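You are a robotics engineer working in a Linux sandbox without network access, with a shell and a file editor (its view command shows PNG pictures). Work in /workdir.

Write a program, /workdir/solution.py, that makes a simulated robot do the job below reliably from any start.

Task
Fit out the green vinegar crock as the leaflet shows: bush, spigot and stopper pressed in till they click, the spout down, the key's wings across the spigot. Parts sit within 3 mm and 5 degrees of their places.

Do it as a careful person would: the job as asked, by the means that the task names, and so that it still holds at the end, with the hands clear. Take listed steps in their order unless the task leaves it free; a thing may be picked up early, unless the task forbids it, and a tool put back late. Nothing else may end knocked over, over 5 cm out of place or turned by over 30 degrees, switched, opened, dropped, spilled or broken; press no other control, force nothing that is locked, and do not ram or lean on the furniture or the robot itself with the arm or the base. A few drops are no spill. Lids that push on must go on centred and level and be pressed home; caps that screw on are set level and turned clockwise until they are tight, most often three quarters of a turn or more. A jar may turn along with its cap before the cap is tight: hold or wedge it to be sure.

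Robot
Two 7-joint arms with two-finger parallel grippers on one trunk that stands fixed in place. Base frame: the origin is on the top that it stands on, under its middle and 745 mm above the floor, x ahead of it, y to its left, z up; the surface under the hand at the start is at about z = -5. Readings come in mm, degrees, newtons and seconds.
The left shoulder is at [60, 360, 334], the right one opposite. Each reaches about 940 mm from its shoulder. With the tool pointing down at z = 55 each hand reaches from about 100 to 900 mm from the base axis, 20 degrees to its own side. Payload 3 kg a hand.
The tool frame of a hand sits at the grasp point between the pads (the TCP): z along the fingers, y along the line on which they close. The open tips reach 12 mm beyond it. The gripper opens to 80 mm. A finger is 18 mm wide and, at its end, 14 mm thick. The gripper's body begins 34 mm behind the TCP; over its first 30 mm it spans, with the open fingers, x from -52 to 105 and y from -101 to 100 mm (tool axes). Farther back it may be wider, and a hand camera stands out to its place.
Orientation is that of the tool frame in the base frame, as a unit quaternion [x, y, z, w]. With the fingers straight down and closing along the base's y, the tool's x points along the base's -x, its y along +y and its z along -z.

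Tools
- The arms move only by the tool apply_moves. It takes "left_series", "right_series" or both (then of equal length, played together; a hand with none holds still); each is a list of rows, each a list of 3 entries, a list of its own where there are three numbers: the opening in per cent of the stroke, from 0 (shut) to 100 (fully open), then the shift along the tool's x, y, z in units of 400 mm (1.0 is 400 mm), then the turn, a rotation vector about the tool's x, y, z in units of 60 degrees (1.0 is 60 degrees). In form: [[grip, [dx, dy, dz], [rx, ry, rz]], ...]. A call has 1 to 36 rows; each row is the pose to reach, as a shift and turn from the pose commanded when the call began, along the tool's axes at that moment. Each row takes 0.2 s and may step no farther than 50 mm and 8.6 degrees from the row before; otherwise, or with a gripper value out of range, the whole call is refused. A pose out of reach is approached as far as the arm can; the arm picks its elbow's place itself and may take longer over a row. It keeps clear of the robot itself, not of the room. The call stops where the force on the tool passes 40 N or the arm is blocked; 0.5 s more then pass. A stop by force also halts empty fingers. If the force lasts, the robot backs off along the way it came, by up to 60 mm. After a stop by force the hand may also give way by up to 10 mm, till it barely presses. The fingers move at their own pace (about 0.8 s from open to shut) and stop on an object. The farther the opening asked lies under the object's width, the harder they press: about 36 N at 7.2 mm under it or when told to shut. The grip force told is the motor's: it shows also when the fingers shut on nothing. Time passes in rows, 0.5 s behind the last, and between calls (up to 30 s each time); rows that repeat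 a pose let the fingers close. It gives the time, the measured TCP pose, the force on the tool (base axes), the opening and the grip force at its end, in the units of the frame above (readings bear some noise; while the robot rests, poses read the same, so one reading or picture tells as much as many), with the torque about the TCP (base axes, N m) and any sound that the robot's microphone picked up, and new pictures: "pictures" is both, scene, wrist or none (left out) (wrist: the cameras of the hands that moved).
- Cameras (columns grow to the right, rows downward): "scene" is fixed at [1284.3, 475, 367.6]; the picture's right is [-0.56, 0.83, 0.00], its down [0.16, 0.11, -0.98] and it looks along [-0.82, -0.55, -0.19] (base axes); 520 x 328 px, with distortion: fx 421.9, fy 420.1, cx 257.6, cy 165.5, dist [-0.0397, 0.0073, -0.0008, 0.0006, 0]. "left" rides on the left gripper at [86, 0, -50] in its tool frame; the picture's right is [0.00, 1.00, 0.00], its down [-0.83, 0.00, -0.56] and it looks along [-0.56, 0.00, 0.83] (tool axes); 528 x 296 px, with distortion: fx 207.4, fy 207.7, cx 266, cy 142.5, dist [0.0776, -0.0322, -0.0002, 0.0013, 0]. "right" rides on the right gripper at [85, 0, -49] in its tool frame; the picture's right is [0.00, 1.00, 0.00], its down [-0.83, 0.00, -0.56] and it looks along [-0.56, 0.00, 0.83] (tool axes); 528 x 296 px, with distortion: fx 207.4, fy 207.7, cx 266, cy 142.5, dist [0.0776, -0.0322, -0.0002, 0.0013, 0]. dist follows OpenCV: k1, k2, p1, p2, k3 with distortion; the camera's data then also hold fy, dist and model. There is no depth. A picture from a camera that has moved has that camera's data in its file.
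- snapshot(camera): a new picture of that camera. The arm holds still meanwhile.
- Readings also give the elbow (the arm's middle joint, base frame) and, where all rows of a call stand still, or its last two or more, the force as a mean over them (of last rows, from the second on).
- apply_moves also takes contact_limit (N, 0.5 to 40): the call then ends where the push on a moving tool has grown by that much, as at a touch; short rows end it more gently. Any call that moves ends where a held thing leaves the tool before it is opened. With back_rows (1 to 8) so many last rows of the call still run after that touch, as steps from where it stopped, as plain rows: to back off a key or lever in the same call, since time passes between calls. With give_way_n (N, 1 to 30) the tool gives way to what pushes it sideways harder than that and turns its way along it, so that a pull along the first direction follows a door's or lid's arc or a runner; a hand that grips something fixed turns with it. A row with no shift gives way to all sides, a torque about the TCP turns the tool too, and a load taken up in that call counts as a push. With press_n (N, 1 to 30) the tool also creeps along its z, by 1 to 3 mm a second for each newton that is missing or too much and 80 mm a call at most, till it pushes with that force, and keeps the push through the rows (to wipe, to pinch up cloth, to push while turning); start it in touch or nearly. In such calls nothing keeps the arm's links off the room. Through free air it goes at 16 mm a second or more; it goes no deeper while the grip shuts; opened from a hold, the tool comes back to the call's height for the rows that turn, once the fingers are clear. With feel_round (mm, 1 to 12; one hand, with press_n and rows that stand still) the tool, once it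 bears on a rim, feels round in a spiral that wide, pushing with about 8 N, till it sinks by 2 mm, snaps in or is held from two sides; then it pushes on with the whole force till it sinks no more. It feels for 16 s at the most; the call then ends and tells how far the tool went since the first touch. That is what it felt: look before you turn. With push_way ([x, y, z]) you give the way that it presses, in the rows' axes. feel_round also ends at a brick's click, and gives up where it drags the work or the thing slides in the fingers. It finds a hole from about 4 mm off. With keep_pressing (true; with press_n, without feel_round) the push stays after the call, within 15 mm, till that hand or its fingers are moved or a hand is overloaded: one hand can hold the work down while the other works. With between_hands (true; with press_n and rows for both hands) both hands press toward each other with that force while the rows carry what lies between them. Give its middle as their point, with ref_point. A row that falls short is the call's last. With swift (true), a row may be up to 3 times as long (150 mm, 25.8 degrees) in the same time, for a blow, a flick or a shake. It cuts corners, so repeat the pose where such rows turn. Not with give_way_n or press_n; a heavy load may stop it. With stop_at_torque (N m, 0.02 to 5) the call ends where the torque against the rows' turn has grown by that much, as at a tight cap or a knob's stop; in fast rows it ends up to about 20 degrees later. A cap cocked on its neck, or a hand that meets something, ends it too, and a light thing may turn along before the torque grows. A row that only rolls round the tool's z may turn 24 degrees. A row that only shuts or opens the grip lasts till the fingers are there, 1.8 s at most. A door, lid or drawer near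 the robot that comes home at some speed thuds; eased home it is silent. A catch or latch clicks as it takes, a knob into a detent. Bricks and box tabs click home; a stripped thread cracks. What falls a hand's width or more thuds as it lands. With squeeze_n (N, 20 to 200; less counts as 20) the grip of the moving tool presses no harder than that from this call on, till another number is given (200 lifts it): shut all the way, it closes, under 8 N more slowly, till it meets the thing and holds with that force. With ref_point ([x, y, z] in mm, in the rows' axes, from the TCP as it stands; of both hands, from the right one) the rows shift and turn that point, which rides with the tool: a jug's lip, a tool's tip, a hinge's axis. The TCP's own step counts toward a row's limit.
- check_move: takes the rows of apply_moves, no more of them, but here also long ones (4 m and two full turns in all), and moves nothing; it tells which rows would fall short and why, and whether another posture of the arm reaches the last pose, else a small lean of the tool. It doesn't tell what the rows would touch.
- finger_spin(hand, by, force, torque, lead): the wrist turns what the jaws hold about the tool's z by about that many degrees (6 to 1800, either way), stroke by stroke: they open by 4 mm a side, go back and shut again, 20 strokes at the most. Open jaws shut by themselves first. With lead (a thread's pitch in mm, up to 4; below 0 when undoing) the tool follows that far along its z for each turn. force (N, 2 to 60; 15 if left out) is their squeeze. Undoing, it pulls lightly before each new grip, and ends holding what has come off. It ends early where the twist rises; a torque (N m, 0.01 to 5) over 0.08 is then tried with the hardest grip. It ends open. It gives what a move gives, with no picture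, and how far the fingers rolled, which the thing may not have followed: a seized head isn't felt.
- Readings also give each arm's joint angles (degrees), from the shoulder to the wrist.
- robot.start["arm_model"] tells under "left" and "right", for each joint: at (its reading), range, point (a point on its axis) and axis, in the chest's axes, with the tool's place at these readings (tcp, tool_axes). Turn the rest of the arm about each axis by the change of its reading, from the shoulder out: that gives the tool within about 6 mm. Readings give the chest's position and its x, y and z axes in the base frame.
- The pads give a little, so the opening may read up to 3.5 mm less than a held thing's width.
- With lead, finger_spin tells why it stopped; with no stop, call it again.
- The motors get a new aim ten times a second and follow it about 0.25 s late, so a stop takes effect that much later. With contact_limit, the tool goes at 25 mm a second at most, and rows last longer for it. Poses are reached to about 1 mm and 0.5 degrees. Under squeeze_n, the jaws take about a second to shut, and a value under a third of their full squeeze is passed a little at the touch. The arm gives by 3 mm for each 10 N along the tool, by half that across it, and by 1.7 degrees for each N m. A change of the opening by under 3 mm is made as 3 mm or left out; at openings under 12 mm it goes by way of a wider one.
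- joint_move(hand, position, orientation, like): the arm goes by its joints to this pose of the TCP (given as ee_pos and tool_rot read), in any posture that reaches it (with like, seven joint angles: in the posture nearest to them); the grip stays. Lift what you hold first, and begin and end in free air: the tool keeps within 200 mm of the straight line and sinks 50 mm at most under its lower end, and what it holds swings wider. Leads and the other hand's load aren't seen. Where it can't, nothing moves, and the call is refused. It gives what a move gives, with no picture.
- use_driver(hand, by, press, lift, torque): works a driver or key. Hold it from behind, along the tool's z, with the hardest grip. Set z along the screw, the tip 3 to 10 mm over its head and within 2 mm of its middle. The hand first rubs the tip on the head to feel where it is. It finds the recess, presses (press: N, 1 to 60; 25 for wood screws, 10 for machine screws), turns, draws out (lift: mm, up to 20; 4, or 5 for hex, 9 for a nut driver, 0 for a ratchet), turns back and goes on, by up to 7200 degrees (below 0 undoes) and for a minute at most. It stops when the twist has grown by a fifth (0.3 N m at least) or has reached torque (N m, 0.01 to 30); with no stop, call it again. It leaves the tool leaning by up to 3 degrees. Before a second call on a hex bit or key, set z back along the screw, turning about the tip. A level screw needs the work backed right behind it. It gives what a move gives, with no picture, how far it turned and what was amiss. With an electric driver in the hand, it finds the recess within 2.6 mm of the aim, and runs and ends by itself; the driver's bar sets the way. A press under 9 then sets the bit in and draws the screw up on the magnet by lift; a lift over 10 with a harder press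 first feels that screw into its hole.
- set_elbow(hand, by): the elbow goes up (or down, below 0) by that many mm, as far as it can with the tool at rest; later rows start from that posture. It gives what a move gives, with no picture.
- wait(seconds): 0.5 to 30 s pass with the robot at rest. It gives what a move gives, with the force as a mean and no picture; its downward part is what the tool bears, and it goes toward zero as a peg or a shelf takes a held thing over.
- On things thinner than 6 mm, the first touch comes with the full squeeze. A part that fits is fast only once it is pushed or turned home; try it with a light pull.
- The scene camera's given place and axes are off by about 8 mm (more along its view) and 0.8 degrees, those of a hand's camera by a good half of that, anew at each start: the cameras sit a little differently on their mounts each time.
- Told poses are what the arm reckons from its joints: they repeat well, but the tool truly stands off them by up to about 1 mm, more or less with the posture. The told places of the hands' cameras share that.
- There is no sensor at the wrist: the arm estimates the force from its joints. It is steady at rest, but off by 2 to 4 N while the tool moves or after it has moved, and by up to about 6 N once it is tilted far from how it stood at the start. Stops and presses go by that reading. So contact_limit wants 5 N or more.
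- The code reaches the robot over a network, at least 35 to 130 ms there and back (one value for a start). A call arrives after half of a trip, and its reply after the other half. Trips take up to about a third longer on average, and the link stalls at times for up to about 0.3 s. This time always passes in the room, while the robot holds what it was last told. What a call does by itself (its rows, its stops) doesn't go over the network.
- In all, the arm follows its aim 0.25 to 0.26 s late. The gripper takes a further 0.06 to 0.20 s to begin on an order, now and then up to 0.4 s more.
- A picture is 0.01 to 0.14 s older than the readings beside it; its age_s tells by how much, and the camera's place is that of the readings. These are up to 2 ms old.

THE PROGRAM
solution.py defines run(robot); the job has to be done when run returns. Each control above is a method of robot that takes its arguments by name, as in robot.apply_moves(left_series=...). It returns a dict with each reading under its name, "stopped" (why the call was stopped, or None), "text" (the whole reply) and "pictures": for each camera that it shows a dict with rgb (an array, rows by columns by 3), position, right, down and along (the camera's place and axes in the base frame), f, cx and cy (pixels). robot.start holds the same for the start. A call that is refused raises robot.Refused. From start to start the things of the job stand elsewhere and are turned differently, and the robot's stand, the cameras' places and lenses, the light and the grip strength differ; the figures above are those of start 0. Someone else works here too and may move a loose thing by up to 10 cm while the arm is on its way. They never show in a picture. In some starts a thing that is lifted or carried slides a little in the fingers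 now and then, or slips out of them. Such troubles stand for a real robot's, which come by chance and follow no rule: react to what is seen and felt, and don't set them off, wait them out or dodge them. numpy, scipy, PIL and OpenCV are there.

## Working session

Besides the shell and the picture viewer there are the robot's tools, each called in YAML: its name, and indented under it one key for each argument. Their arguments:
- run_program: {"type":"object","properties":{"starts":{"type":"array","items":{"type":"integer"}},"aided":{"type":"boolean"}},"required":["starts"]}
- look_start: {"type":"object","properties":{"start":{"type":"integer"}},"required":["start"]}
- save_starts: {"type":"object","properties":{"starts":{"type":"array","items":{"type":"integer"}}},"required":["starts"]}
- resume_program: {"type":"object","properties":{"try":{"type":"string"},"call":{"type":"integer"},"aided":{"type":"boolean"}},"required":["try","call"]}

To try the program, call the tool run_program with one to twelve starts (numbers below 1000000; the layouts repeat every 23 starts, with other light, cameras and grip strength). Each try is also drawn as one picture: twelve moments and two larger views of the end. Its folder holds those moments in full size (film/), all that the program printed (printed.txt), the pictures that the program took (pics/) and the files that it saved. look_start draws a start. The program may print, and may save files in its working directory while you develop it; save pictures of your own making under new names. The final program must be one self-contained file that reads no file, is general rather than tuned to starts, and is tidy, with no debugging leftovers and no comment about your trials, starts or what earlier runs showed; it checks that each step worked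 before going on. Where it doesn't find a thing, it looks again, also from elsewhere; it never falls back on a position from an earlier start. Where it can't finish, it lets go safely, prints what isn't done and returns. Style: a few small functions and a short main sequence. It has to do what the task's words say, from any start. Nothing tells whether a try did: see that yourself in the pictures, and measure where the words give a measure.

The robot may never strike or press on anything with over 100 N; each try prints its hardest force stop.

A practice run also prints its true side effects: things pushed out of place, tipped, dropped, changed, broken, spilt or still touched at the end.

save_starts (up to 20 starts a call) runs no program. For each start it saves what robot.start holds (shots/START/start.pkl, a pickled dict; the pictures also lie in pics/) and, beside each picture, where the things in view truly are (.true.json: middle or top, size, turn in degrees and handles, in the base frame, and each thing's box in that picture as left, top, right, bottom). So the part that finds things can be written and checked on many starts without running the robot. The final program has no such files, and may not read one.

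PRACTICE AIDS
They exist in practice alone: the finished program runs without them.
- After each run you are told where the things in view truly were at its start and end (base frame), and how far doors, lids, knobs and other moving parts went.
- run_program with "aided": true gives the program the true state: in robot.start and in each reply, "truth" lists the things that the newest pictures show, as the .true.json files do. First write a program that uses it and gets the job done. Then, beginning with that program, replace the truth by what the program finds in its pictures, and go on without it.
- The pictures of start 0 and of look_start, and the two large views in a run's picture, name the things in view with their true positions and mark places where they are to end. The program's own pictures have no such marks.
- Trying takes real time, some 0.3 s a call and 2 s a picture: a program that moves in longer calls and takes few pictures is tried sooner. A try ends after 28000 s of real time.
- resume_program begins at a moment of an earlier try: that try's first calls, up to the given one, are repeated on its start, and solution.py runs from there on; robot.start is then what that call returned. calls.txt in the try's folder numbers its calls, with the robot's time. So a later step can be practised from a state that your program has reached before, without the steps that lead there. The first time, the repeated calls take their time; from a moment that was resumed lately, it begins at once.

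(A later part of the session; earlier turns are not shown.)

```bash
cd /workdir && cat src/a_geom.py src/b_models.py src/c_view.py src/d_find.py
```

```text
"""Fit out the vinegar crock: bush, spigot, key, grate, lid, filling cup and stopper, in the leaflet's order.

Every thing has a solid model. Its pose is found by fitting the model's edges to the pictures of the hand
cameras. Lengths are in mm, angles in degrees, poses are 4 x 4 matrices.
"""
import heapq
import itertools
from dataclasses import dataclass
from functools import cached_property

import cv2
import numpy as np
from numpy.linalg import inv, norm
from scipy.spatial import cKDTree
from scipy.spatial.transform import Rotation


# ---------------------------------------------------------------- poses

def pose(x=0.0, y=0.0, z=0.0, roll=0.0, pitch=0.0, yaw=0.0):
    return frame(Rotation.from_euler("xyz", [roll, pitch, yaw], degrees=True).as_matrix(), [x, y, z])


def frame(axes, origin):
    result = np.eye(4)
    result[:3, :3], result[:3, 3] = axes, origin
    return result


def apply(at, points):
    return np.asarray(points, float) @ at[:3, :3].T + at[:3, 3]


def turn_between(a, b):
    """The rotation vector from a to b, in a's axes."""
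    return Rotation.from_matrix(a[:3, :3].T @ b[:3, :3]).as_rotvec(degrees=True)


def gap(a, b):
    return norm(a[:3, 3] - b[:3, 3])


def heading(vector):
    return np.degrees(np.arctan2(vector[1], vector[0]))


def angle(a, b):
    return np.degrees(np.arccos(np.clip(np.dot(a, b), -1, 1)))


def unit(vectors):
    return vectors / np.maximum(norm(vectors, axis=-1, keepdims=True), 1e-9)


def blend(a, b, share):
    turn = Rotation.from_rotvec(share * turn_between(a, b), degrees=True).as_matrix()
    return frame(a[:3, :3] @ turn, a[:3, 3] + share * (b[:3, 3] - a[:3, 3]))


# ---------------------------------------------------------------- solid models

WHOLE = (0, 0, 0, np.inf)


class Solid:
    """A profile of (radius, height) corners, listed anticlockwise, swept round the z axis of `at`.

    With `slab`, the section is a rectangle that is so many times as long in x as in y. With `stretch`, the halves of
    the round section are drawn apart by that much each way along y.
    """

    def __init__(self, profile, at=pose(), slab=None, stretch=0):
        profile = np.array(profile, float)
        self.profile, self.at, self.slab, self.stretch = profile, at, slab, stretch
        self.low = profile[:, 1].min() - 1
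        cells = np.round((profile - [0, self.low]) * 4).astype(np.int32)
        self.mask = cv2.fillPoly(np.zeros(cells.max(0)[::-1] + 3, np.uint8), [cells], 1)
        if slab:
            section = np.array([[slab, 1], [-slab, 1], [-slab, -1], [slab, -1]])
        else:
            turns = np.radians(np.arange(3.75, 360, 7.5) if profile[:, 0].max() > 14 else np.arange(7.5, 360, 15))
            section = np.c_[np.cos(turns), np.sin(turns)]
        drawn = np.sign(section) * [0, stretch]
        rings = apply(at, [np.c_[r * section + drawn, np.full(len(section), z)] for r, z in profile])
        above, beside = np.roll(rings, -1, 0), np.roll(rings, -1, 1)
        faces = unit(np.cross(np.roll(above, -1, 1) - rings, above - beside))
        faces[profile[:, 0] + np.roll(profile[:, 0], -1) == 0] = 0
        spacing = max(2, norm(np.ptp(rings, axis=(0, 1))) / 30)
        edges = []
        for ends, others in ((beside, np.roll(faces, 1, 0)), (above, np.roll(faces, 1, 1))):
            for a, b, one, other in zip(*(v.reshape(-1, 3) for v in (rings, ends, faces, others))):
                if norm(b - a) > 0.1 and norm(one) > 0.5 and norm(other) > 0.5 and one @ other < 0.99999:
                    count = max(1, round(norm(b - a) / spacing))
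                    edges += [(a + (b - a) * (i + 0.5) / count, unit(b - a), one, other) for i in range(count)]
        self.edges, self.bands = np.array(edges), np.concatenate([rings, above], 1)

    def contains(self, points):
        x, y, z = np.moveaxis(apply(inv(self.at), points), -1, 0)
        y = np.maximum(abs(y) - self.stretch, 0)
        radius = np.maximum(abs(x) / self.slab, y) if self.slab else np.hypot(x, y)
        rows = np.clip(np.round((z - self.low) * 4), 0, self.mask.shape[0] - 1).astype(int)
        return self.mask[rows, np.minimum(np.round(radius * 4), self.mask.shape[1] - 1).astype(int)] > 0


def hidden(points, eye, bodies):
    """Which points lie behind one of the (model, pose) bodies, seen from the eye."""
    rays = points[:, None] + unit(eye - points)[:, None] * np.geomspace(1.5, 190, 30)[:, None]
    result = np.zeros(len(points), bool)
    for model, at in bodies:
        local = apply(inv(at), rays)
        for solid in model:
            result |= solid.contains(local).any(1)
    return result


def outline(model, at, eye, others=(), focus=WHOLE):
    """Points and directions of the silhouettes and creases that the eye sees, within the sphere `focus`."""
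    points, along, one, other = np.concatenate([solid.edges for solid in model]).transpose(1, 0, 2)
    to_eye = apply(inv(at), eye) - points
    sees_one, sees_other = (one * to_eye).sum(1) > 0, (other * to_eye).sum(1) > 0
    keep = np.flatnonzero((sees_one != sees_other) | (sees_one & ((one * other).sum(1) < 0.8)))
    keep = keep[norm(points[keep] - focus[:3], axis=1) < focus[3]]
    lifted = apply(at, points[keep] + 0.4 * unit(one[keep] + other[keep]))
    keep = keep[~hidden(lifted, eye, [(model, at), *others])]
    return points[keep], along[keep]


@dataclass(eq=False)
class Thing:
    """Something in the workplace; `at` is its pose while that is known."""
    name: str
    tint: tuple
    model: list
    turns: tuple = (0,)         # turns about its z axis that leave it looking the same
    at: np.ndarray = None

    @property
    def cloud(self):
        return np.concatenate([solid.edges[:, 0] for solid in self.model])

    @cached_property
    def middle(self):
        return self.cloud.mean(0)


@dataclass(eq=False)
class Part(Thing):
    """A thing that goes into its seat along its own -z. Once fitted, it counts as a piece of the crock."""
    seat: np.ndarray = None     # its place, in the crock's frame
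    mouth: tuple = None         # the sphere of the crock that is looked at to aim it
    depth: float = 0            # how far it goes in
    snaps: bool = False
    handle: float = 0           # how far up its axis the fingers take it
    width: float = 0            # its width there
    lean: float = 100           # how far from its axis the hand may lean
    lies: tuple = ()            # the ways it can lie once fallen: its axis's tilt and its turn about that axis
    spot: np.ndarray = None     # where it was last
    strayed: bool = False       # whether it had to be looked for, and so may lie askew
    sticks: np.ndarray = None   # its pose in the crock's frame while it is part way in
    fitted: bool = False        # whether it is home

    @property
    def started(self):
        return self.sticks is not None


# Tints as log(red / green) and log(blue / green), taken from the board's.
GREY, GREEN, CREAM = (0, 0), (-0.26, -0.54), (0.09, -0.15)
CORK, BOXWOOD, OAK, ROSEWOOD = (0.25, -0.35), (0.23, -0.47), (0.29, -0.4), (0.25, -0.2)
ROUND = tuple(range(0, 360, 30))
BOARD = Thing("board", GREY, [
    Solid([(0, -12), (450, -12), (450, 0), (0, 0)], slab=170 / 450),
    Solid([(6, 0), (15, 0), (15, 18), (6, 18)], pose(80, 310)),
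    Solid([(6, 0), (16, 0), (16, 18), (6, 18)], pose(80, -330)),
    Solid([(0, 0), (17, 0), (17, 22), (0, 22)], pose(48, -200), slab=0.25),
    Solid([(0, 0), (13, 0), (13, 6), (0, 6)], pose(66, -200), slab=0.3),
    Solid([(0, 0), (11.5, 0), (11.5, 33), (0, 33)], pose(32, 210), slab=0.45),
    Solid([(0, 0), (11.5, 0), (11.5, 19), (0, 19)], pose(75, 210), slab=1)])
CROCK = Thing("crock", GREEN, [
    Solid([(0, 36), (56, 36), (71.6, 60.5), (80, 90), (81, 120), (79.3, 145.5), (69, 165.5), (58.3, 185.5), (60, 210.4),
           (51.8, 210.4), (49.3, 207.4), (49.3, 158), (42, 158), (42, 140), (0, 140)]),
    Solid([(13.4, 70), (23.8, 70), (20, 97), (15, 97), (13.4, 95)], pose(z=80, pitch=90))])
BUSH = Part("bush", CORK, [
    Solid([(7.2, -18), (12.2, -18), (13, -16.5), (13, 0), (16.2, 0), (15.6, 16), (8.8, 16), (7.2, 14)])],
    ROUND, seat=pose(97, 0, 80, pitch=90), mouth=(97, 0, 80, 34), depth=18, snaps=True, handle=16.5, width=32,
    lean=180, lies=((0, 0), (79, 0), (180, 0)))
SPIGOT = Part("spigot", BOXWOOD, [
    Solid([(0, -26), (6, -26), (7, -24.5), (7, 0), (11, 0), (9.3, 20), (6.9, 20), (6.9, 54), (0, 58)]),
    Solid([(0, -13), (12.4, -13), (12.4, 14), (6.9, 14), (5.4, 12), (5.4, -10), (0, -10)],
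          pose(z=29, pitch=-90)),
    Solid([(0, -6), (5, -4), (6.9, 0), (6.6, 13.5), (0, 13.5)], pose(4, 0, 56, pitch=71))],
    seat=pose(113, 0, 80, pitch=90), mouth=(113, 0, 80, 28), depth=26, snaps=True, handle=29, width=25,
    lean=124, lies=((0, 0), (82, 0), (87, 90), (87, -90), (90, 180)))
KEY = Part("key", ROSEWOOD, [
    Solid([(0, 0), (3.7, 0), (4.7, 1.5), (4.7, 22.2), (8, 22.2), (8, 23.4), (0, 27)]),
    Solid([(0, 26.7), (2.5, 26.8), (3.8, 27.6), (4.6, 28.9), (4.6, 41.7), (3.8, 43), (2.5, 43.8), (0, 43.9)],
          stretch=14.1)],
    (0, 180), seat=pose(142, 0, 71), mouth=(146, 0, 82, 38), depth=23, handle=35, width=38,
    lies=((98, 0), (90, 90)))
GRATE = Part("grate", OAK, [
    Solid([(0, 0), (47, 0), (48.2, 1.5), (48.2, 7.5), (6.5, 7.5), (6.5, 28), (8.4, 32), (8.4, 52), (0, 52)])],
    ROUND, seat=pose(z=158), mouth=(0, 0, 210, 66), depth=52, handle=42, width=16)
LID = Part("lid", GREEN, [
    Solid([(5.8, 10), (43, 10), (43, 0), (48, 0), (48, 10), (60.5, 10), (61, 14), (17.6, 25.5), (16, 40),
           (8.2, 40), (5.8, 38)])],
    ROUND, seat=pose(z=200.7), mouth=(0, 0, 210, 66), depth=9.5, handle=33.5, width=34)
CUP = Part("cup", CREAM, [
    Solid([(0, 0), (4.5, 0), (5.5, 1.5), (5.5, 24), (19.5, 44.6), (21.1, 64), (18.1, 64), (16.7, 62),
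           (16.7, 47), (0, 47)])],
    ROUND, seat=pose(z=210.7), mouth=(0, 0, 238, 26), depth=30, handle=55, width=41, lies=((72, 0),))
STOPPER = Part("stopper", ROSEWOOD, [
    Solid([(0, 0), (15, 0), (16.2, 1.5), (16.2, 14), (20.8, 14), (20.8, 17.5), (10, 21.5), (11, 33.5),
           (6, 37), (0, 37)])],
    ROUND, seat=pose(z=260.7), mouth=(0, 0, 270, 32), depth=14, snaps=True, handle=30.5, width=21,
    lies=((70, 0), (122, 0)))
PARTS = [BUSH, SPIGOT, KEY, GRATE, LID, CUP, STOPPER]
TAP = [BUSH, SPIGOT, KEY]       # pressing these in would slide or tip the crock

# The hand in the tool's frame: a pad's outline and a finger's hulls (y from the jaw's face), and covering spheres.
PAD = [(9, -1.2, 9.3), (9, 9.4, 9.4), (9, 9.5, -5.3), (-9, 8.6, -5.2), (-9, 0, -5.3)]
FINGER = [[(10.5, -1.5, 11), (10.5, 16, 11), (10.5, -1.5, -7), (10.5, 17, -7)],
          [(12, 7, -6), (12, 17, -6), (12, 5, -40), (12, 34, -40)]]
FINGER_SPHERES = [(3, 7, 3, 9), (-3, 7, 3, 9), (0, 9, -7, 12), (0, 15, -21, 14)]
HAND = np.array([(x, y, z, 12) for x in (-20, 20) for y in range(-90, 91, 30) for z in (-46, -88)]
                + [(x, y, z, 13) for x, z in ((70, -47), (95, -63)) for y in (-10, 10)]
                + [(-40, 0, -46, 12), (-40, 0, -88, 12), (60, 0, -75, 18)]
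                + [(0, 0, z, 56) for z in (-140, -200, -260)], float)
DOWN = pose(roll=180)
PLAY = 13       # how much wider than a thing the fingers open to pass it


# ---------------------------------------------------------------- seeing

class View:
    """One picture of a hand camera, with the camera's pose corrected by its mount."""

    def __init__(self, picture, tool, opening, mount=pose(), load=None, hold=None):
        axes = Rotation.from_matrix(np.column_stack([picture[k] for k in ("right", "down", "along")])).as_matrix()
        self.at = frame(axes, picture["position"]) @ mount
        self.eye, self.tool, self.opening, self.lens = self.at[:3, 3], tool, opening, picture
        rgb = cv2.GaussianBlur(np.asarray(picture["rgb"], np.float32), (0, 0), 0.6)
        self.contrast = rgb @ np.float32([[0.33, 1.5, 1], [0.33, -1.5, 1], [0.33, 0, -2]])
        self.light = cv2.GaussianBlur(rgb.mean(2), (0, 0), 3) + 15
        self.tint = np.log(rgb + 14) @ np.float32([[1, 0], [-1, -1], [0, 1]])
        self.likenesses = {}
        self.clear = np.pad(np.ones(np.subtract(rgb.shape[:2], 6), np.uint8), 3)
        for side, piece in itertools.product((1, -1), FINGER):
            corners = [(x * edge, side * (opening / 2 + y), z) for x, y, z in piece for edge in (1, -1)]
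            cv2.fillConvexPoly(self.clear, cv2.convexHull(np.int32(self.project(apply(tool, corners)))), 0)
        for solid in load.model if load else []:
            for band in self.project(apply(tool @ hold, solid.bands)):
                hull = cv2.convexHull(np.int32(band))
                cv2.polylines(cv2.fillConvexPoly(self.clear, hull, 0), [hull], True, 0, 7)
        self.grain = grain(self.contrast)
        self.grain *= (self.clear / (norm(self.grain, axis=2) + (self.light / 8) ** 2))[..., None]

    def project(self, points):
        x, y, z = np.moveaxis(apply(inv(self.at), points), -1, 0)
        x, y = x / np.maximum(z, 1), y / np.maximum(z, 1)
        k1, k2, p1, p2, k3 = self.lens["dist"]
        r = np.minimum(x * x + y * y, 2.2)
        scale = 1 + r * (k1 + r * (k2 + r * k3)) + np.clip(2 * (p1 * y + p2 * x), -0.1, 0.1)
        return np.stack([(x * scale + p2 * r) * self.lens["f"] + self.lens["cx"],
                         (y * scale + p1 * r) * self.lens["fy"] + self.lens["cy"]], -1)

    def bodies(self, but):
        """The models and poses of what else may stand in the way."""
        return [(thing.model, thing.at) for thing in (CROCK, *PARTS) if thing is not but and thing.at is not None]

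    def likeness(self, tint):
        """How well each pixel matches the tint, from 0 to 1. The board serves as a grey card."""
        if tint not in self.likenesses:
            grey = np.exp(-(norm(self.tint - (-0.025, -0.07), axis=2) / 0.125) ** 4) * self.clear
            if tint == GREY:
                return grey
            top = self.project(apply(BOARD.at, np.mgrid[-168:169:8, -448:449:8, :1].reshape(3, -1).T))
            board = cv2.fillConvexPoly(np.zeros_like(self.clear), cv2.convexHull(np.int32(top.clip(-9999, 9999))), 1)
            card = self.tint[grey * board > 0.3]
            seen = self.tint - (np.median(card, 0) if len(card) > 50 else (-0.025, -0.07))
            strength = seen @ tint / np.dot(tint, tint)
            astray = norm(seen - strength[..., None] * tint, axis=2) / (0.05 + 0.15 * norm(tint))
            window = np.interp(strength, [0.25, 0.6, 1.5, 2], [0, 1, 1, 0])
            if tint[0] > 0.2:       # off the board, the table and the floor look like the wooden parts
                window *= board
            self.likenesses[tint] = np.float32(window * np.exp(-astray ** 2) * self.clear)
        return self.likenesses[tint]

    def across(self, points, along):
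        """The picture's direction across each edge."""
        return unit(self.project(points + 0.2 * along) - self.project(points))[:, ::-1] * [1, -1]

    def edges_near(self, pixels, across, reach):
        """How far across each pixel the likeliest edge lies, and how clear it is (0 to 1)."""
        steps = np.arange(-reach - 1, reach + 1.1, 0.5)
        line = sample(self.contrast, pixels[:, None] + across[:, None] * steps[:, None], cv2.INTER_CUBIC)
        slope = norm(line[:, 2:] - line[:, :-2], axis=2) / sample(self.light, pixels[:, None]).clip(1)
        before, here, after = slope[:, :-2], slope[:, 1:-1], slope[:, 2:]
        peaks = here * (here >= before) * (here > after)
        best = np.arange(len(pixels)), np.argmax(peaks * np.exp(-(steps[2:-2] / reach) ** 2), 1)
        fine = 0.25 * (after - before)[best] / np.maximum((2 * here - before - after)[best], 1e-6)
        clarity = np.clip((peaks[best] - 0.03) / 0.15, 0, 1) * sample(self.clear, pixels[:, None])[:, 0]
        return steps[2:-2][best[1]] + np.clip(fine, -0.5, 0.5), clarity


def sample(image, pixels, mode=cv2.INTER_NEAREST):
    return cv2.remap(image, np.float32(np.clip(pixels, -9, 9999)), None, mode)


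def grain(image):
    """The edge at each pixel, as a vector at twice its angle: dark on light is the same as light on dark."""
    dx, dy = (np.atleast_3d(cv2.Scharr(image, -1, *order)) / 16 for order in ((1, 0), (0, 1)))
    return np.dstack([(dx * dx - dy * dy).sum(2), (2 * dx * dy).sum(2)])


def nudge(change):
    return frame(Rotation.from_rotvec(change[3:], degrees=True).as_matrix(), change[:3])


def fit_edges(sets, moved, spread, reach, start):
    """The change that best lays edges onto the pictures' edges, and the share of edges that then agree.

    `sets` holds (view, points, directions); `moved(change)` is the points' pose; `spread` is how large each
    of the six changes is likely to be.
    """
    found, seen = [], 0
    for view, points, along in sets:
        at = moved(start)
        pixels, across = view.project(apply(at, points)), view.across(apply(at, points), along @ at[:3, :3].T)
        shift, clarity = view.edges_near(pixels, across, reach)
        seen += int(sample(view.clear, pixels[None]).sum())
        found.append((view, points, across, (pixels * across).sum(1) + shift, clarity))

    def misses(change):
        at = moved(change)
        return np.concatenate([(view.project(apply(at, points)) * across).sum(1) - aim
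                               for view, points, across, aim, _ in found])

    clarity, change, spread = np.concatenate([f[-1] for f in found]), np.array(start, float), np.maximum(spread, 1e-4)
    for _ in range(3):
        miss = misses(change)
        rates = np.array([(misses(change + 0.01 * e) - miss) / 0.01 for e in np.eye(6)])
        weight = clarity / (1 + (3 * miss / reach) ** 2)
        change -= np.linalg.solve((rates * weight) @ rates.T + np.diag(spread ** -2.0),
                                  (rates * weight) @ miss + change / spread ** 2)
    return change, (clarity * (abs(misses(change)) < 0.8)).sum() / max(seen, 20)


def pad_edges(opening, size=1.0):
    """Points and directions along the outline of both pads, drawn at that size."""
    corners = (np.array(PAD) - (0, 3, 0)) * size + (0, 3 + opening / 2, 0)
    corners = np.array([corners, corners * (1, -1, 1)])
    shares, sides = np.linspace(0.2, 0.8, 8)[:, None, None, None], np.diff(corners, axis=1)
    return (corners[:, :-1] + shares * sides).reshape(-1, 3), unit(shares * sides).reshape(-1, 3)


def find_mount(shots):
    """How the camera truly sits on the hand, from the dark pads' outline in (picture, tool, opening) shots."""
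    views = [View(*shot) for shot in shots]
    hands = np.array([inv(view.at) @ view.tool for view in views])
    hand = frame(Rotation.from_matrix(hands[:, :3, :3]).mean().as_matrix(), hands[:, :3, 3].mean(0))
    for view in views:
        view.at, view.clear = pose(), np.ones_like(view.clear)

    def darker_inside(change):
        at = inv(nudge(change)) @ hand
        inner, outer = ([sample(view.contrast, view.project(apply(at, pad_edges(view.opening, size)[0]))[None])[..., 0]
                         for view in views] for size in (0.6, 1.35))
        return np.tanh(2 * np.log(np.add(outer, 6) / np.add(inner, 6))).mean()

    sets, tries = [(view, *pad_edges(view.opening)) for view in views], []
    for change in np.mgrid[-8:9:4, -8:9:4, -15:16:6, :1, :1, :1].reshape(6, -1).T:
        for reach in (8, 4, 2, 1.5):
            change, agree = fit_edges(sets, lambda c: inv(nudge(c)) @ hand, [8, 8, 8, 0, 0, 0.3], reach, change)
        tries.append((agree + darker_inside(change), change))
    agree, change = max(tries, key=lambda t: t[0])
    note("mount", change, agree, max([0] + [a for a, c in tries if norm(c - change) > 1.5]))
    return nudge(change)


def refine(thing, at, views, spread, axes=pose(), reaches=(4, 2.5, 1.5), focus=WHOLE):
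    """The thing's pose after fitting its edges, shifted and turned along these axes, and how well they agree."""
    pivot, change, agree = frame(axes[:3, :3], at[:3, 3]), np.zeros(6), 0
    spin = np.r_[0, 0, 0, at[:3, 2] @ axes[:3, :3]] * (thing.turns is ROUND)

    def moved(change):
        return pivot @ nudge(change - spin * (spin @ change)) @ inv(pivot) @ at

    for reach in reaches:
        sets = [(view, *outline(thing.model, moved(change), view.eye, view.bodies(thing), focus)) for view in views]
        if sets := [edges for edges in sets if len(edges[1])]:
            change, agree = fit_edges(sets, moved, spread, reach, change)
    return moved(change), agree


def slide(thing, at, view, radius):
    """Slide the thing level, by about the radius at most, to where its silhouette best matches in colour and edges."""
    middle = apply(at, thing.middle)
    if angle(unit(middle - view.eye), view.at[:3, 2]) > 58:
        return 0, at
    rates = (view.project(middle + np.eye(3)[:2]) - view.project(middle)).T
    bands = [band for solid in thing.model for band in view.project(apply(at, solid.bands)).clip(-200, 700)]
    pixels = np.concatenate(bands)
    border, reach = int(min(np.ptp(pixels, axis=0).mean() / 7, 12)) + 2, int(radius * norm(rates, 2))
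    low = np.floor(pixels.min(0)) - border
    size = np.int32(np.ceil(pixels.max(0)) + border - low + 1)
    fine = np.zeros(3 * size[::-1], np.float32)
    for band in bands:
        cv2.fillConvexPoly(fine, cv2.convexHull(np.int32(3 * (band - low) + 1.5)), 1)
    mask = cv2.resize(fine, size, interpolation=cv2.INTER_AREA)
    ring = cv2.dilate(mask, cv2.getStructuringElement(cv2.MORPH_ELLIPSE, (2 * border + 1,) * 2))
    ring -= cv2.dilate(mask, np.ones((3, 3)))
    edges = grain(mask) * mask.sum() / norm(grain(mask), axis=2).sum()
    seen, clear = (cv2.warpAffine(np.float32(image), np.c_[np.eye(2), reach - low], size + 2 * reach)
                   for image in (np.dstack([view.likeness(thing.tint), view.grain]), view.clear))
    scores = cv2.matchTemplate(seen, np.dstack([mask - ring * min(1, mask.sum() / ring.sum()), edges]), cv2.TM_CCORR)
    scores /= 2 * np.maximum(cv2.matchTemplate(clear, mask, cv2.TM_CCORR), min(0.7 * mask.sum(), 4000))
    _, score, _, best = cv2.minMaxLoc(scores)
    return score, pose(*np.linalg.lstsq(rates, np.subtract(best, reach))[0]) @ at


def find(thing, views, rests, spots, radius, spread):
    """How sure the best match is (0 to 2) of any of these resting poses near any of the spots, and its pose."""
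    room, fits = Room(thing), []
    tries = [(*slide(thing, pose(*spot) @ rest, view, radius), view) for view in views for spot in spots for rest in rests]
    for score, at, view in sorted(tries, key=lambda t: -t[0]):
        if score < 0.15 or len(fits) > 30:
            break
        if sum(gap(at, other) < 15 for _, other in fits) < 4 and (thing not in PARTS or room.has_place(thing, at, view)):
            at, agree = refine(thing, slide(thing, at, view, radius / 4)[1], [view], spread)
            fits.append((slide(thing, at, view, 0)[0] + agree, at))
    return max(fits, key=lambda fit: fit[0], default=(0, None))


def find_board(views):
    """The board's pose, with x toward the edge that lies away from the robot."""
    sure, at = find(BOARD, views, [pose(z=7, yaw=yaw) for yaw in range(-90, 90, 3)], [(450, 0)], 350, [20, 20, 0, 0, 0, 3])
    note("board", sure)
    if sure < 0.5:
        raise Lost("the parts board is not in sight")
    return refine(BOARD, at, views, [20, 20, 5, 0, 0, 3], reaches=(12, 6, 3, 1.5))[0]


def find_crock(views):
    spots = apply(BOARD.at, list(itertools.product((-80, 80), range(-320, 321, 160), [0])))[:, :2]
    sure, at = find(CROCK, views, [frame(BOARD.at[:3, :3], [0, 0, BOARD.at[2, 3]])], spots, 120, [9, 9, 3, 0, 0, 0])
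    note("crock", sure)
    if sure < 0.9:
        raise Lost("the crock is not in sight")
    at, _ = refine(CROCK, at, views, [5, 5, 5, 0, 0, 0])
    turned = [at @ pose(yaw=yaw) for yaw in range(0, 360, 3)]
    at = max(turned, key=lambda at: sum(slide(CROCK, at, view, 0)[0] for view in views))
    return refine(CROCK, at, views, [5, 5, 5, 0, 0, 5])[0]


def grounded(part, at):
    """The part's pose with these axes when it touches the plane z = 0 over the origin."""
    return frame(at[:3, :3], [0, 0, -(part.cloud @ at[2, :3]).min()])


def find_part(part, views, middle, span, lies=()):
    """How surely and where the pictures show the part near the middle, as laid out or lying in one of these ways."""
    rests = [{BUSH: pose(z=22, pitch=90), SPIGOT: pose(z=32, pitch=90)}.get(part, pose())]
    rests += [grounded(part, pose(pitch=tilt) @ pose(yaw=turn)) for tilt, turn in lies]
    rests = [pose(z=BOARD.at[2, 3], yaw=yaw) @ rest for rest in rests
             for yaw in range(0, 360 // len(part.turns) if abs(rest[2, 2]) > 0.99 else 360, 15)]
    shifts = [(x, y, 0) for x in range(-span[0], span[0] + 1, 90) for y in range(-span[1], span[1] + 1, 90)]
    sure, at = find(part, views, rests, apply(frame(BOARD.at[:3, :3], middle), shifts)[:, :2], 60, [5, 5, 0, 0, 0, 10])
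    note("find", part.name, sure)
    return sure, at


def find_strayed(part, views, middle):
    """How surely and where two pictures show a part that has moved or fallen, perhaps onto or against something."""
    askew = list(itertools.product(range(12, 180, 16), range(0, 360 // len(part.turns), 30)))
    best = (0, None)
    for span, lies in (((135, 135), part.lies), ((0, 0), askew)):
        if best[0] > 1.45 or (at := find_part(part, views[:1], middle, span, lies)[1]) is None:
            break
        at, agree = measure(part, around(at, 3), views)
        sure, middle = agree + min(slide(part, at, view, 0)[0] for view in views), apply(at, part.middle)
        note("stereo", agree, sure)
        if sure > best[0] + 0.12:
            best = sure, at
    return best


def measure(thing, starts, views, focus=WHOLE, yaw=3):
    """The best fit from any of these poses, with the height free, and how well it agrees."""
    tilt = 3 if thing in PARTS and thing.strayed and abs(starts[0][2, 2]) < 0.99 else 0
    return max((refine(thing, at, views, [4, 4, 2, tilt, tilt, yaw], reaches=(7, 4, 2.5, 1.5), focus=focus)
                for at in starts), key=lambda fit: fit[1])


def around(at, radius):
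    return [at] + [pose(*side * radius * axis) @ at for axis in np.eye(3) for side in (1, -1)]


def track(part, views):
    """The part's pose in these pictures if it is still about where it was; else None."""
    at, agree = measure(part, around(part.at, 3) + [slide(part, part.at, view, 12)[1] for view in views], views)
    cover = max(slide(part, at, view, 0)[0] for view in views)
    note("track", part.name, cover, agree)
    return at if agree + cover / 3 > 0.5 else None


def track_crock(views, focus):
    """Measure the crock anew: its turn from the whole of it, its place from the piece in focus."""
    starts = [CROCK.at @ pose(x, y) for x in (0, -5, 5) for y in range(-12, 13, 4)]
    at, _ = measure(CROCK, starts, views, focus, yaw=0)
    if focus[0]:
        turned, _ = refine(CROCK, at, views, [8, 8, 2, 0, 0, 4], reaches=(12, 7, 4, 2.5, 1.5))
        at = frame(turned[:3, :3], apply(at, focus[:3])) @ inv(pose(*focus[:3]))
    at, agree = measure(CROCK, around(at, 2), views, focus, yaw=0)
    check(CROCK, "aim", agree, (at - CROCK.at)[:3, 3], at=at)
    if agree < 0.38:
        raise Lost("the crock is not where it was")
    CROCK.at = at


def in_hand(part, holds, views, mount, pitch):
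    """The held part's pose in the tool's frame, fitted from each of these holds, and how well it agrees."""
    last = views[-1]
    views = [View({**last.lens, "rgb": view.lens["rgb"]}, last.tool, last.opening, mount) for view in views]
    fits = [refine(part, last.tool @ hold, views, [2, 0.3, 2, 0.3, pitch, 1], last.tool) for hold in holds]
    return [(inv(last.tool) @ at, agree) for at, agree in fits]
```

run_program:
  starts: [26,38,41,42,44,45,47,48]
  aided: true

```text
start 26: the program ran to its end; ended at 2969 s after 1389 calls; force stops 0; side effects: none; picture: runs/045_start26/film.png
truly, at the start (base frame, mm): spigot key middle [631.0, 295.0, 29.0], turned 114.0 degrees; round wooden grate middle [325.0, -362.0, 33.0], turned 0.0 degrees; stoneware lid middle [493.0, 315.0, 27.0], turned -11.0 degrees; filling cup middle [417.0, -389.0, 39.0], turned -79.0 degrees; cork bush middle [561.0, -264.0, 29.0], turned 83.0 degrees; boxwood spigot middle [622.0, 141.0, 36.0], turned 83.0 degrees; knobbed stopper middle [420.0, 180.0, 26.0], turned -144.0 degrees; stoneware crock middle [470.0, -51.0, 112.0], turned 83.0 degrees; leaflet middle [229.0, 221.0, 128.0], turned 76.0 degrees
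truly, at the end (base frame, mm): spigot key middle [601.0, -64.0, 101.0], turned -96.0 degrees; stoneware lid middle [460.0, -50.0, 228.0], turned 12.0 degrees; filling cup middle [460.0, -51.0, 250.0], turned -84.0 degrees; cork bush middle [556.0, -59.0, 87.0], turned 84.0 degrees; boxwood spigot middle [593.0, -63.0, 84.0], turned 84.0 degrees; knobbed stopper middle [460.0, -51.0, 287.0], turned -105.0 degrees
truly, parts that move: brown carton left bottom flap turns from 90 (shut) to 0 (open) degrees: 0 at the start, 0 to 0 on the way, 0 at the end; brown carton front bottom flap turns from 90 (shut) to 0 (open) degrees: 0 at the start, 0 to 0 on the way, 0 at the end; brown carton back bottom flap turns from 90 (shut) to 0 (open) degrees: 0 at the start, 0 to 0 on the way, 0 at the end; brown carton right bottom flap turns from 90 (shut) to 0 (open) degrees: -0 at the start, -0 to -0 on the way, -0 at the end
spigot: the spigot slipped out of the fingers
key: the key did not go into its hole
key: the key did not go into its hole
key: no hand can take the key as it lies
key: the key slipped out of the fingers
key: the key slipped out of the fingers
key: no hand can take the key as it lies
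key: no hand can take the key as it lies
key: no hand can take the key as it lies
key: the key slipped out of the fingers
key: no hand can take the key as it lies
key: no hand can take the key as it lies
key: the key slipped out of the fingers
grate: the grate slipped out of the fingers

start 38: the program ran to its end; ended at 710 s after 417 calls; force stops 0; side effects: none; picture: runs/045_start38/film.png
truly, at the start (base frame, mm): spigot key middle [736.0, 192.0, 32.0], turned 24.0 degrees; round wooden grate middle [320.0, -291.0, 36.0], turned -14.0 degrees; stoneware lid middle [516.0, 349.0, 30.0], turned -140.0 degrees; filling cup middle [443.0, -422.0, 42.0], turned -10.0 degrees; cork bush middle [510.0, -253.0, 32.0], turned 76.0 degrees; boxwood spigot middle [621.0, 142.0, 39.0], turned 75.0 degrees; knobbed stopper middle [430.0, 189.0, 29.0], turned -167.0 degrees; stoneware crock middle [446.0, -30.0, 115.0], turned 75.0 degrees; crock parts board middle [505.0, -45.0, 21.0], turned 75.0 degrees; leaflet middle [250.0, 264.0, 131.0], turned 73.0 degrees
truly, at the end (base frame, mm): spigot key middle [576.0, -59.0, 104.0], turned -102.0 degrees; stoneware lid middle [438.0, -27.0, 231.0], turned -62.0 degrees; filling cup middle [438.0, -27.0, 253.0], turned -23.0 degrees; cork bush middle [531.0, -48.0, 90.0], turned 77.0 degrees; boxwood spigot middle [568.0, -56.0, 87.0], turned 77.0 degrees; knobbed stopper middle [438.0, -27.0, 290.0], turned 0.0 degrees

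start 41: the program ran to its end; ended at 2687 s after 1473 calls; force stops 0; side effects: none; picture: runs/045_start41/film.png
truly, at the start (base frame, mm): spigot key middle [437.0, 75.0, 34.0], turned 145.0 degrees; round wooden grate middle [272.0, -543.0, 38.0], turned 129.0 degrees; stoneware lid middle [451.0, 205.0, 32.0], turned -44.0 degrees; filling cup middle [412.0, -404.0, 44.0], turned 3.0 degrees; cork bush middle [478.0, -374.0, 34.0], turned 78.0 degrees; boxwood spigot middle [575.0, 24.0, 41.0], turned 78.0 degrees; knobbed stopper middle [420.0, -32.0, 31.0], turned -6.0 degrees; stoneware crock middle [406.0, -154.0, 117.0], turned 78.0 degrees; crock parts board middle [465.0, -167.0, 23.0], turned 78.0 degrees
truly, at the end (base frame, mm): spigot key middle [537.0, -178.0, 106.0], turned 79.0 degrees; stoneware lid middle [396.0, -153.0, 233.0], turned -174.0 degrees; filling cup middle [396.0, -152.0, 255.0], turned -7.0 degrees; cork bush middle [492.0, -170.0, 92.0], turned 80.0 degrees; boxwood spigot middle [529.0, -177.0, 89.0], turned 80.0 degrees; knobbed stopper middle [396.0, -152.0, 292.0], turned -76.0 degrees
key: the key did not go into its hole
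key: the key did not go into its hole
key: the key did not go into its hole
key: the key did not go into its hole

start 42: the program ran to its end; ended at 622 s after 299 calls; force stops 0; side effects: none; picture: runs/045_start42/film.png
truly, at the start (base frame, mm): spigot key middle [671.0, 126.0, 28.0], turned -138.0 degrees; round wooden grate middle [106.0, -225.0, 32.0], turned -48.0 degrees; stoneware lid middle [681.0, 248.0, 26.0], turned 40.0 degrees; filling cup middle [199.0, -264.0, 38.0], turned 178.0 degrees; cork bush middle [338.0, -185.0, 28.0], turned 41.0 degrees; boxwood spigot middle [653.0, 79.0, 35.0], turned 41.0 degrees; knobbed stopper middle [482.0, 149.0, 24.0], turned -101.0 degrees; leaflet middle [384.0, 425.0, 126.0], turned 34.0 degrees; stoneware crock middle [411.0, 35.0, 111.0], turned 41.0 degrees; crock parts board middle [451.0, -10.0, 16.0], turned 41.0 degrees
truly, at the end (base frame, mm): spigot key middle [671.0, 126.0, 28.0], turned -138.0 degrees; round wooden grate middle [106.0, -225.0, 32.0], turned -48.0 degrees; stoneware lid middle [681.0, 248.0, 26.0], turned 40.0 degrees; filling cup middle [198.0, -264.0, 38.0], turned 178.0 degrees; cork bush middle [471.0, -32.0, 84.0], turned 50.0 degrees; boxwood spigot middle [652.0, 79.0, 35.0], turned 41.0 degrees; knobbed stopper middle [482.0, 149.0, 24.0], turned -101.0 degrees; leaflet middle [384.0, 425.0, 126.0], turned 34.0 degrees
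truly, parts that move: brown carton left bottom flap turns from 90 (shut) to 0 (open) degrees: 0 at the start, 0 to 0 on the way, 0 at the end; brown carton front bottom flap turns from 90 (shut) to 0 (open) degrees: 0 at the start, 0 to 0 on the way, 0 at the end; brown carton back bottom flap turns from 90 (shut) to 0 (open) degrees: 0 at the start, 0 to 0 on the way, 0 at the end; brown carton right bottom flap turns from 90 (shut) to 0 (open) degrees: -0 at the start, -0 to -0 on the way, -0 at the end
bush: the bush is not in sight
bush: no hand can take the bush as it lies
bush: no hand can take the bush as it lies
bush: no hand can take the bush as it lies
bush: no hand can take the bush as it lies
bush: no hand can take the bush as it lies
bush: no hand can take the bush as it lies
bush: no hand can take the bush as it lies
Not fitted: bush, spigot, key, grate, lid, cup, stopper

start 44: the program ran to its end; ended at 1035 s after 561 calls; force stops 0; side effects: none; picture: runs/045_start44/film.png
truly, at the start (base frame, mm): spigot key middle [773.0, 118.0, 33.0], turned -159.0 degrees; round wooden grate middle [155.0, -90.0, 37.0], turned -107.0 degrees; stoneware lid middle [763.0, 270.0, 31.0], turned -100.0 degrees; filling cup middle [247.0, -328.0, 43.0], turned -28.0 degrees; cork bush middle [337.0, -177.0, 33.0], turned 44.0 degrees; boxwood spigot middle [638.0, 101.0, 40.0], turned 44.0 degrees; knobbed stopper middle [496.0, 126.0, 30.0], turned -33.0 degrees; stoneware crock middle [399.0, 47.0, 116.0], turned 44.0 degrees; leaflet middle [397.0, 474.0, 132.0], turned 30.0 degrees; crock parts board middle [441.0, 3.0, 22.0], turned 44.0 degrees
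truly, at the end (base frame, mm): spigot key middle [491.0, -49.0, 105.0], turned -136.0 degrees; stoneware lid middle [390.0, 55.0, 232.0], turned 93.0 degrees; filling cup middle [390.0, 55.0, 254.0], turned -71.0 degrees; cork bush middle [459.0, -16.0, 91.0], turned 44.0 degrees; boxwood spigot middle [485.0, -43.0, 88.0], turned 44.0 degrees; knobbed stopper middle [390.0, 55.0, 291.0], turned -49.0 degrees; leaflet middle [397.0, 474.0, 132.0], turned 30.0 degrees
bush: the bush slipped out of the fingers
spigot: the spigot sits askew in the fingers
key: the key slipped out of the fingers
grate: the grate slipped out of the fingers

start 45: the program ran to its end; ended at 1130 s after 601 calls; force stops 0; side effects: none; picture: runs/045_start45/film.png
truly, at the start (base frame, mm): spigot key middle [691.0, 236.0, 33.0], turned -109.0 degrees; round wooden grate middle [456.0, -517.0, 37.0], turned 45.0 degrees; stoneware lid middle [524.0, 267.0, 31.0], turned 164.0 degrees; filling cup middle [419.0, -394.0, 43.0], turned -122.0 degrees; cork bush middle [483.0, -289.0, 33.0], turned 77.0 degrees; boxwood spigot middle [587.0, 108.0, 40.0], turned 77.0 degrees; knobbed stopper middle [447.0, 84.0, 29.0], turned 22.0 degrees; stoneware crock middle [415.0, -67.0, 116.0], turned 77.0 degrees; crock parts board middle [474.0, -81.0, 21.0], turned 77.0 degrees; leaflet middle [206.0, 248.0, 131.0], turned 74.0 degrees
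truly, at the end (base frame, mm): spigot key middle [546.0, -95.0, 105.0], turned -101.0 degrees; stoneware lid middle [405.0, -64.0, 232.0], turned 33.0 degrees; filling cup middle [405.0, -65.0, 254.0], turned -75.0 degrees; cork bush middle [501.0, -85.0, 91.0], turned 77.0 degrees; boxwood spigot middle [538.0, -94.0, 87.0], turned 77.0 degrees; knobbed stopper middle [405.0, -65.0, 290.0], turned 25.0 degrees
truly, parts that move: brown carton left bottom flap turns from 90 (shut) to 0 (open) degrees: 0 at the start, 0 to 0 on the way, 0 at the end; brown carton front bottom flap turns from 90 (shut) to 0 (open) degrees: 0 at the start, 0 to 0 on the way, 0 at the end; brown carton left wall turns from 90 (shut) to 0 (open) degrees: 2 at the start, 2 to 2 on the way, 2 at the end; brown carton back bottom flap turns from 90 (shut) to 0 (open) degrees: 0 at the start, 0 to 0 on the way, 0 at the end; brown carton back wall turns from 90 (shut) to 0 (open) degrees: 178 at the start, 178 to 178 on the way, 178 at the end; brown carton right bottom flap turns from 90 (shut) to 0 (open) degrees: -0 at the start, -0 to -0 on the way, -0 at the end
spigot: the spigot sits askew in the fingers
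key: the key did not go into its hole
lid: the lid slipped out of the fingers

start 47: the program ran to its end; ended at 988 s after 580 calls; force stops 0; side effects: none; picture: runs/045_start47/film.png
truly, at the start (base frame, mm): spigot key middle [590.0, 341.0, 26.0], turned 74.0 degrees; round wooden grate middle [508.0, -417.0, 30.0], turned 69.0 degrees; stoneware lid middle [468.0, 340.0, 24.0], turned 82.0 degrees; filling cup middle [619.0, -312.0, 36.0], turned 158.0 degrees; cork bush middle [560.0, -252.0, 26.0], turned 83.0 degrees; boxwood spigot middle [622.0, 153.0, 33.0], turned 83.0 degrees; knobbed stopper middle [465.0, 94.0, 23.0], turned 118.0 degrees; stoneware crock middle [469.0, -39.0, 109.0], turned 83.0 degrees; leaflet middle [225.0, 283.0, 125.0], turned 80.0 degrees; crock parts board middle [529.0, -47.0, 15.0], turned 83.0 degrees
truly, at the end (base frame, mm): spigot key middle [602.0, -52.0, 98.0], turned 85.0 degrees; stoneware lid middle [460.0, -36.0, 225.0], turned 75.0 degrees; filling cup middle [460.0, -36.0, 247.0], turned 63.0 degrees; cork bush middle [556.0, -47.0, 84.0], turned 83.0 degrees; boxwood spigot middle [594.0, -52.0, 81.0], turned 84.0 degrees; knobbed stopper middle [460.0, -36.0, 284.0], turned -128.0 degrees
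key: the key did not go into its hole

start 48: the program ran to its end; ended at 1443 s after 766 calls; force stops 0; side effects: none; picture: runs/045_start48/film.png
truly, at the start (base frame, mm): spigot key middle [703.0, 221.0, 29.0], turned 36.0 degrees; round wooden grate middle [298.0, -404.0, 33.0], turned 151.0 degrees; stoneware lid middle [580.0, 282.0, 27.0], turned -126.0 degrees; filling cup middle [568.0, -386.0, 39.0], turned 22.0 degrees; cork bush middle [527.0, -267.0, 29.0], turned 78.0 degrees; boxwood spigot middle [620.0, 132.0, 35.0], turned 78.0 degrees; knobbed stopper middle [410.0, 133.0, 25.0], turned -89.0 degrees; stoneware crock middle [453.0, -48.0, 112.0], turned 78.0 degrees; crock parts board middle [512.0, -60.0, 17.0], turned 78.0 degrees; leaflet middle [280.0, 242.0, 127.0], turned 80.0 degrees
truly, at the end (base frame, mm): spigot key middle [580.0, -71.0, 100.0], turned -102.0 degrees; stoneware lid middle [440.0, -43.0, 228.0], turned 159.0 degrees; filling cup middle [440.0, -43.0, 250.0], turned -50.0 degrees; cork bush middle [536.0, -63.0, 87.0], turned -101.0 degrees; boxwood spigot middle [573.0, -70.0, 83.0], turned 79.0 degrees; knobbed stopper middle [440.0, -43.0, 286.0], turned -69.0 degrees
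bush: the bush did not go into its hole
bush: no hand can take the bush as it lies
spigot: the spigot did not go into its hole
```

```bash
cd /workdir && cat lg lf; grep -n "TROUBLE" runs/045_start4[78]/log.txt; n=$(grep -n "TROUBLE" runs/045_start47/log.txt | head -1 | cut -d: -f1); sed -n "$((n-32)),$((n))p" runs/045_start47/log.txt | cut -c1-230 | sed 's/ q=\[[^]]*\]//'
```

```text
#!/bin/bash
# short view of a run's log: ./lg RUN_startN [regex] [width]
grep -hE "${2:-^#|heard|stopped|out of reach|feel_round}" /workdir/runs/$1/log.txt | sed -E 's/apply_moves //; s/, .push_way.: \[[^]]*\]//; s/; the commanded pose.*//; s/the force on the tool changed by as much as was asked/TOUCH/; s/ +/ /g; s/CHECK //; s/stops so far: [0-9]+, the hardest at [0-9]+ N( \| )?//; s/the force on the tool passed its limit at/LIMIT/; s/\(the readings.*//; s/ \((left|right) hand\)//'"; s/'//g" | cut -c1-${3:-260}
#!/bin/bash
# filtered log
/workdir/lg $1 '^#|heard|LIMIT|reach|feel|left the' ${2:-170} | grep -vE "^# (travel|find |survey|hover|track|held aim|rim |in hand|after|mount|board|crock|close|press [02] |press 22)" | sed -E 's/ q=\[[^]]*\]//'
runs/045_start47/log.txt:407:# TROUBLE the key did not go into its hole
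runs/045_start48/log.txt:199:# TROUBLE the bush did not go into its hole
runs/045_start48/log.txt:247:# TROUBLE no hand can take the bush as it lies
runs/045_start48/log.txt:583:# TROUBLE the spigot did not go into its hole
# CHECK near key err [ 0.3 -0.9 -0.2] yaw -0.9 tilt 0
257 apply_moves left {'contact_limit': 8} t=469.2 p=[591.4, 339.9, 42.2] F=[-0.7, -0.8, 2.0] w=51.0/0.1 
258 apply_moves left {'squeeze_n': 60} t=471.1 p=[591.4, 339.9, 42.2] F=[-0.6, -1.0, 2.0] w=38.1/43.3 
259 snapshot left {'camera': 'left'} 
# slid 3.5 [-2.11  0.18  0.86] [-0.02  2.06  0.1 ] 0.68 0.68
260 apply_moves left {} t=473.4 p=[590.8, 339.8, 93.0] F=[1.9, -1.0, 0.1] w=38.1/43.2 
261 check_move left {} every row is in reach
# travel left 1 0 0.8 (80, (0, 0, 0, 0, 0, 0, 0))
262 apply_moves left {} t=477.8 p=[602.1, -57.0, 178.9] F=[-0.6, 0.9, 1.4] w=38.1/42.7 
263 apply_moves left {} t=478.7 p=[603.0, -55.8, 181.5] F=[0.7, -0.7, 0.4] w=38.1/43.4 
264 apply_moves left {} t=479.9 p=[598.9, -85.1, 181.7] F=[0.8, -1.1, -0.8] w=38.1/43.3 
265 snapshot left {'camera': 'left'} 
266 apply_moves left {} t=481.3 p=[606.9, -26.7, 181.1] F=[0.6, -1.4, 1.2] w=38.1/42.9 
267 snapshot left {'camera': 'left'} 
268 apply_moves left {} t=482.3 p=[603.2, -55.8, 181.4] F=[0.3, -1.2, 1.2] w=38.1/43.2 
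# slid 2 [ 1.56  0.15 -0.75] [ 0.09 -1.82 -0.74] 0.74 0.74
# CHECK aim crock err [-0.1  0.5 -0.2] yaw -0.3 tilt 90 0.63 [0.25 1.38 0.07]
269 apply_moves left {} t=486.1 p=[602.5, -52.4, 141.8] F=[-0.2, -0.9, 0.2] w=38.1/42.8 
270 snapshot left {'camera': 'left'} 
# CHECK before key err [ 0.5 -0.3  0.4] yaw -0.7 tilt 0
271 apply_moves left {'contact_limit': 7} t=488.5 p=[603.0, -52.4, 125.8] F=[1.5, -0.6, -0.8] w=38.1/42.5 stopped in row 9 (left hand): the force on the tool changed by as much as was asked; the c
# short 12.58
272 apply_moves left {} t=489.7 p=[603.1, -52.2, 125.7] F=[0.5, -0.3, 1.4] w=38.1/42.7 
273 apply_moves left {} t=490.8 p=[603.1, -52.4, 125.4] F=[-0.5, -0.4, 3.7] w=38.1/42.7 
274 apply_moves left {} t=492.0 p=[603.3, -52.6, 125.3] F=[-0.8, 0.5, 5.8] w=38.1/43.1 
# press 8 2.4 3 [-0.6  1.4 -0. ]
275 apply_moves left {} t=493.1 p=[603.3, -52.7, 125.3] F=[-1.0, 0.7, 5.7] w=38.1/42.8 
276 apply_moves left {} t=494.3 p=[603.3, -52.7, 125.4] F=[-0.7, 0.3, 4.7] w=38.1/42.5 
277 apply_moves left {} t=495.5 p=[603.3, -52.6, 125.5] F=[0.1, 0.3, 2.3] w=38.1/42.9 
# press 2 -0.1 3 [ 0.3  1.2 -0. ]
# short 12.28 2
278 apply_moves left {} t=498.0 p=[603.6, -51.7, 181.2] F=[0.3, -0.3, 1.9] w=38.1/43.6 
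# TROUBLE the key did not go into its hole
```

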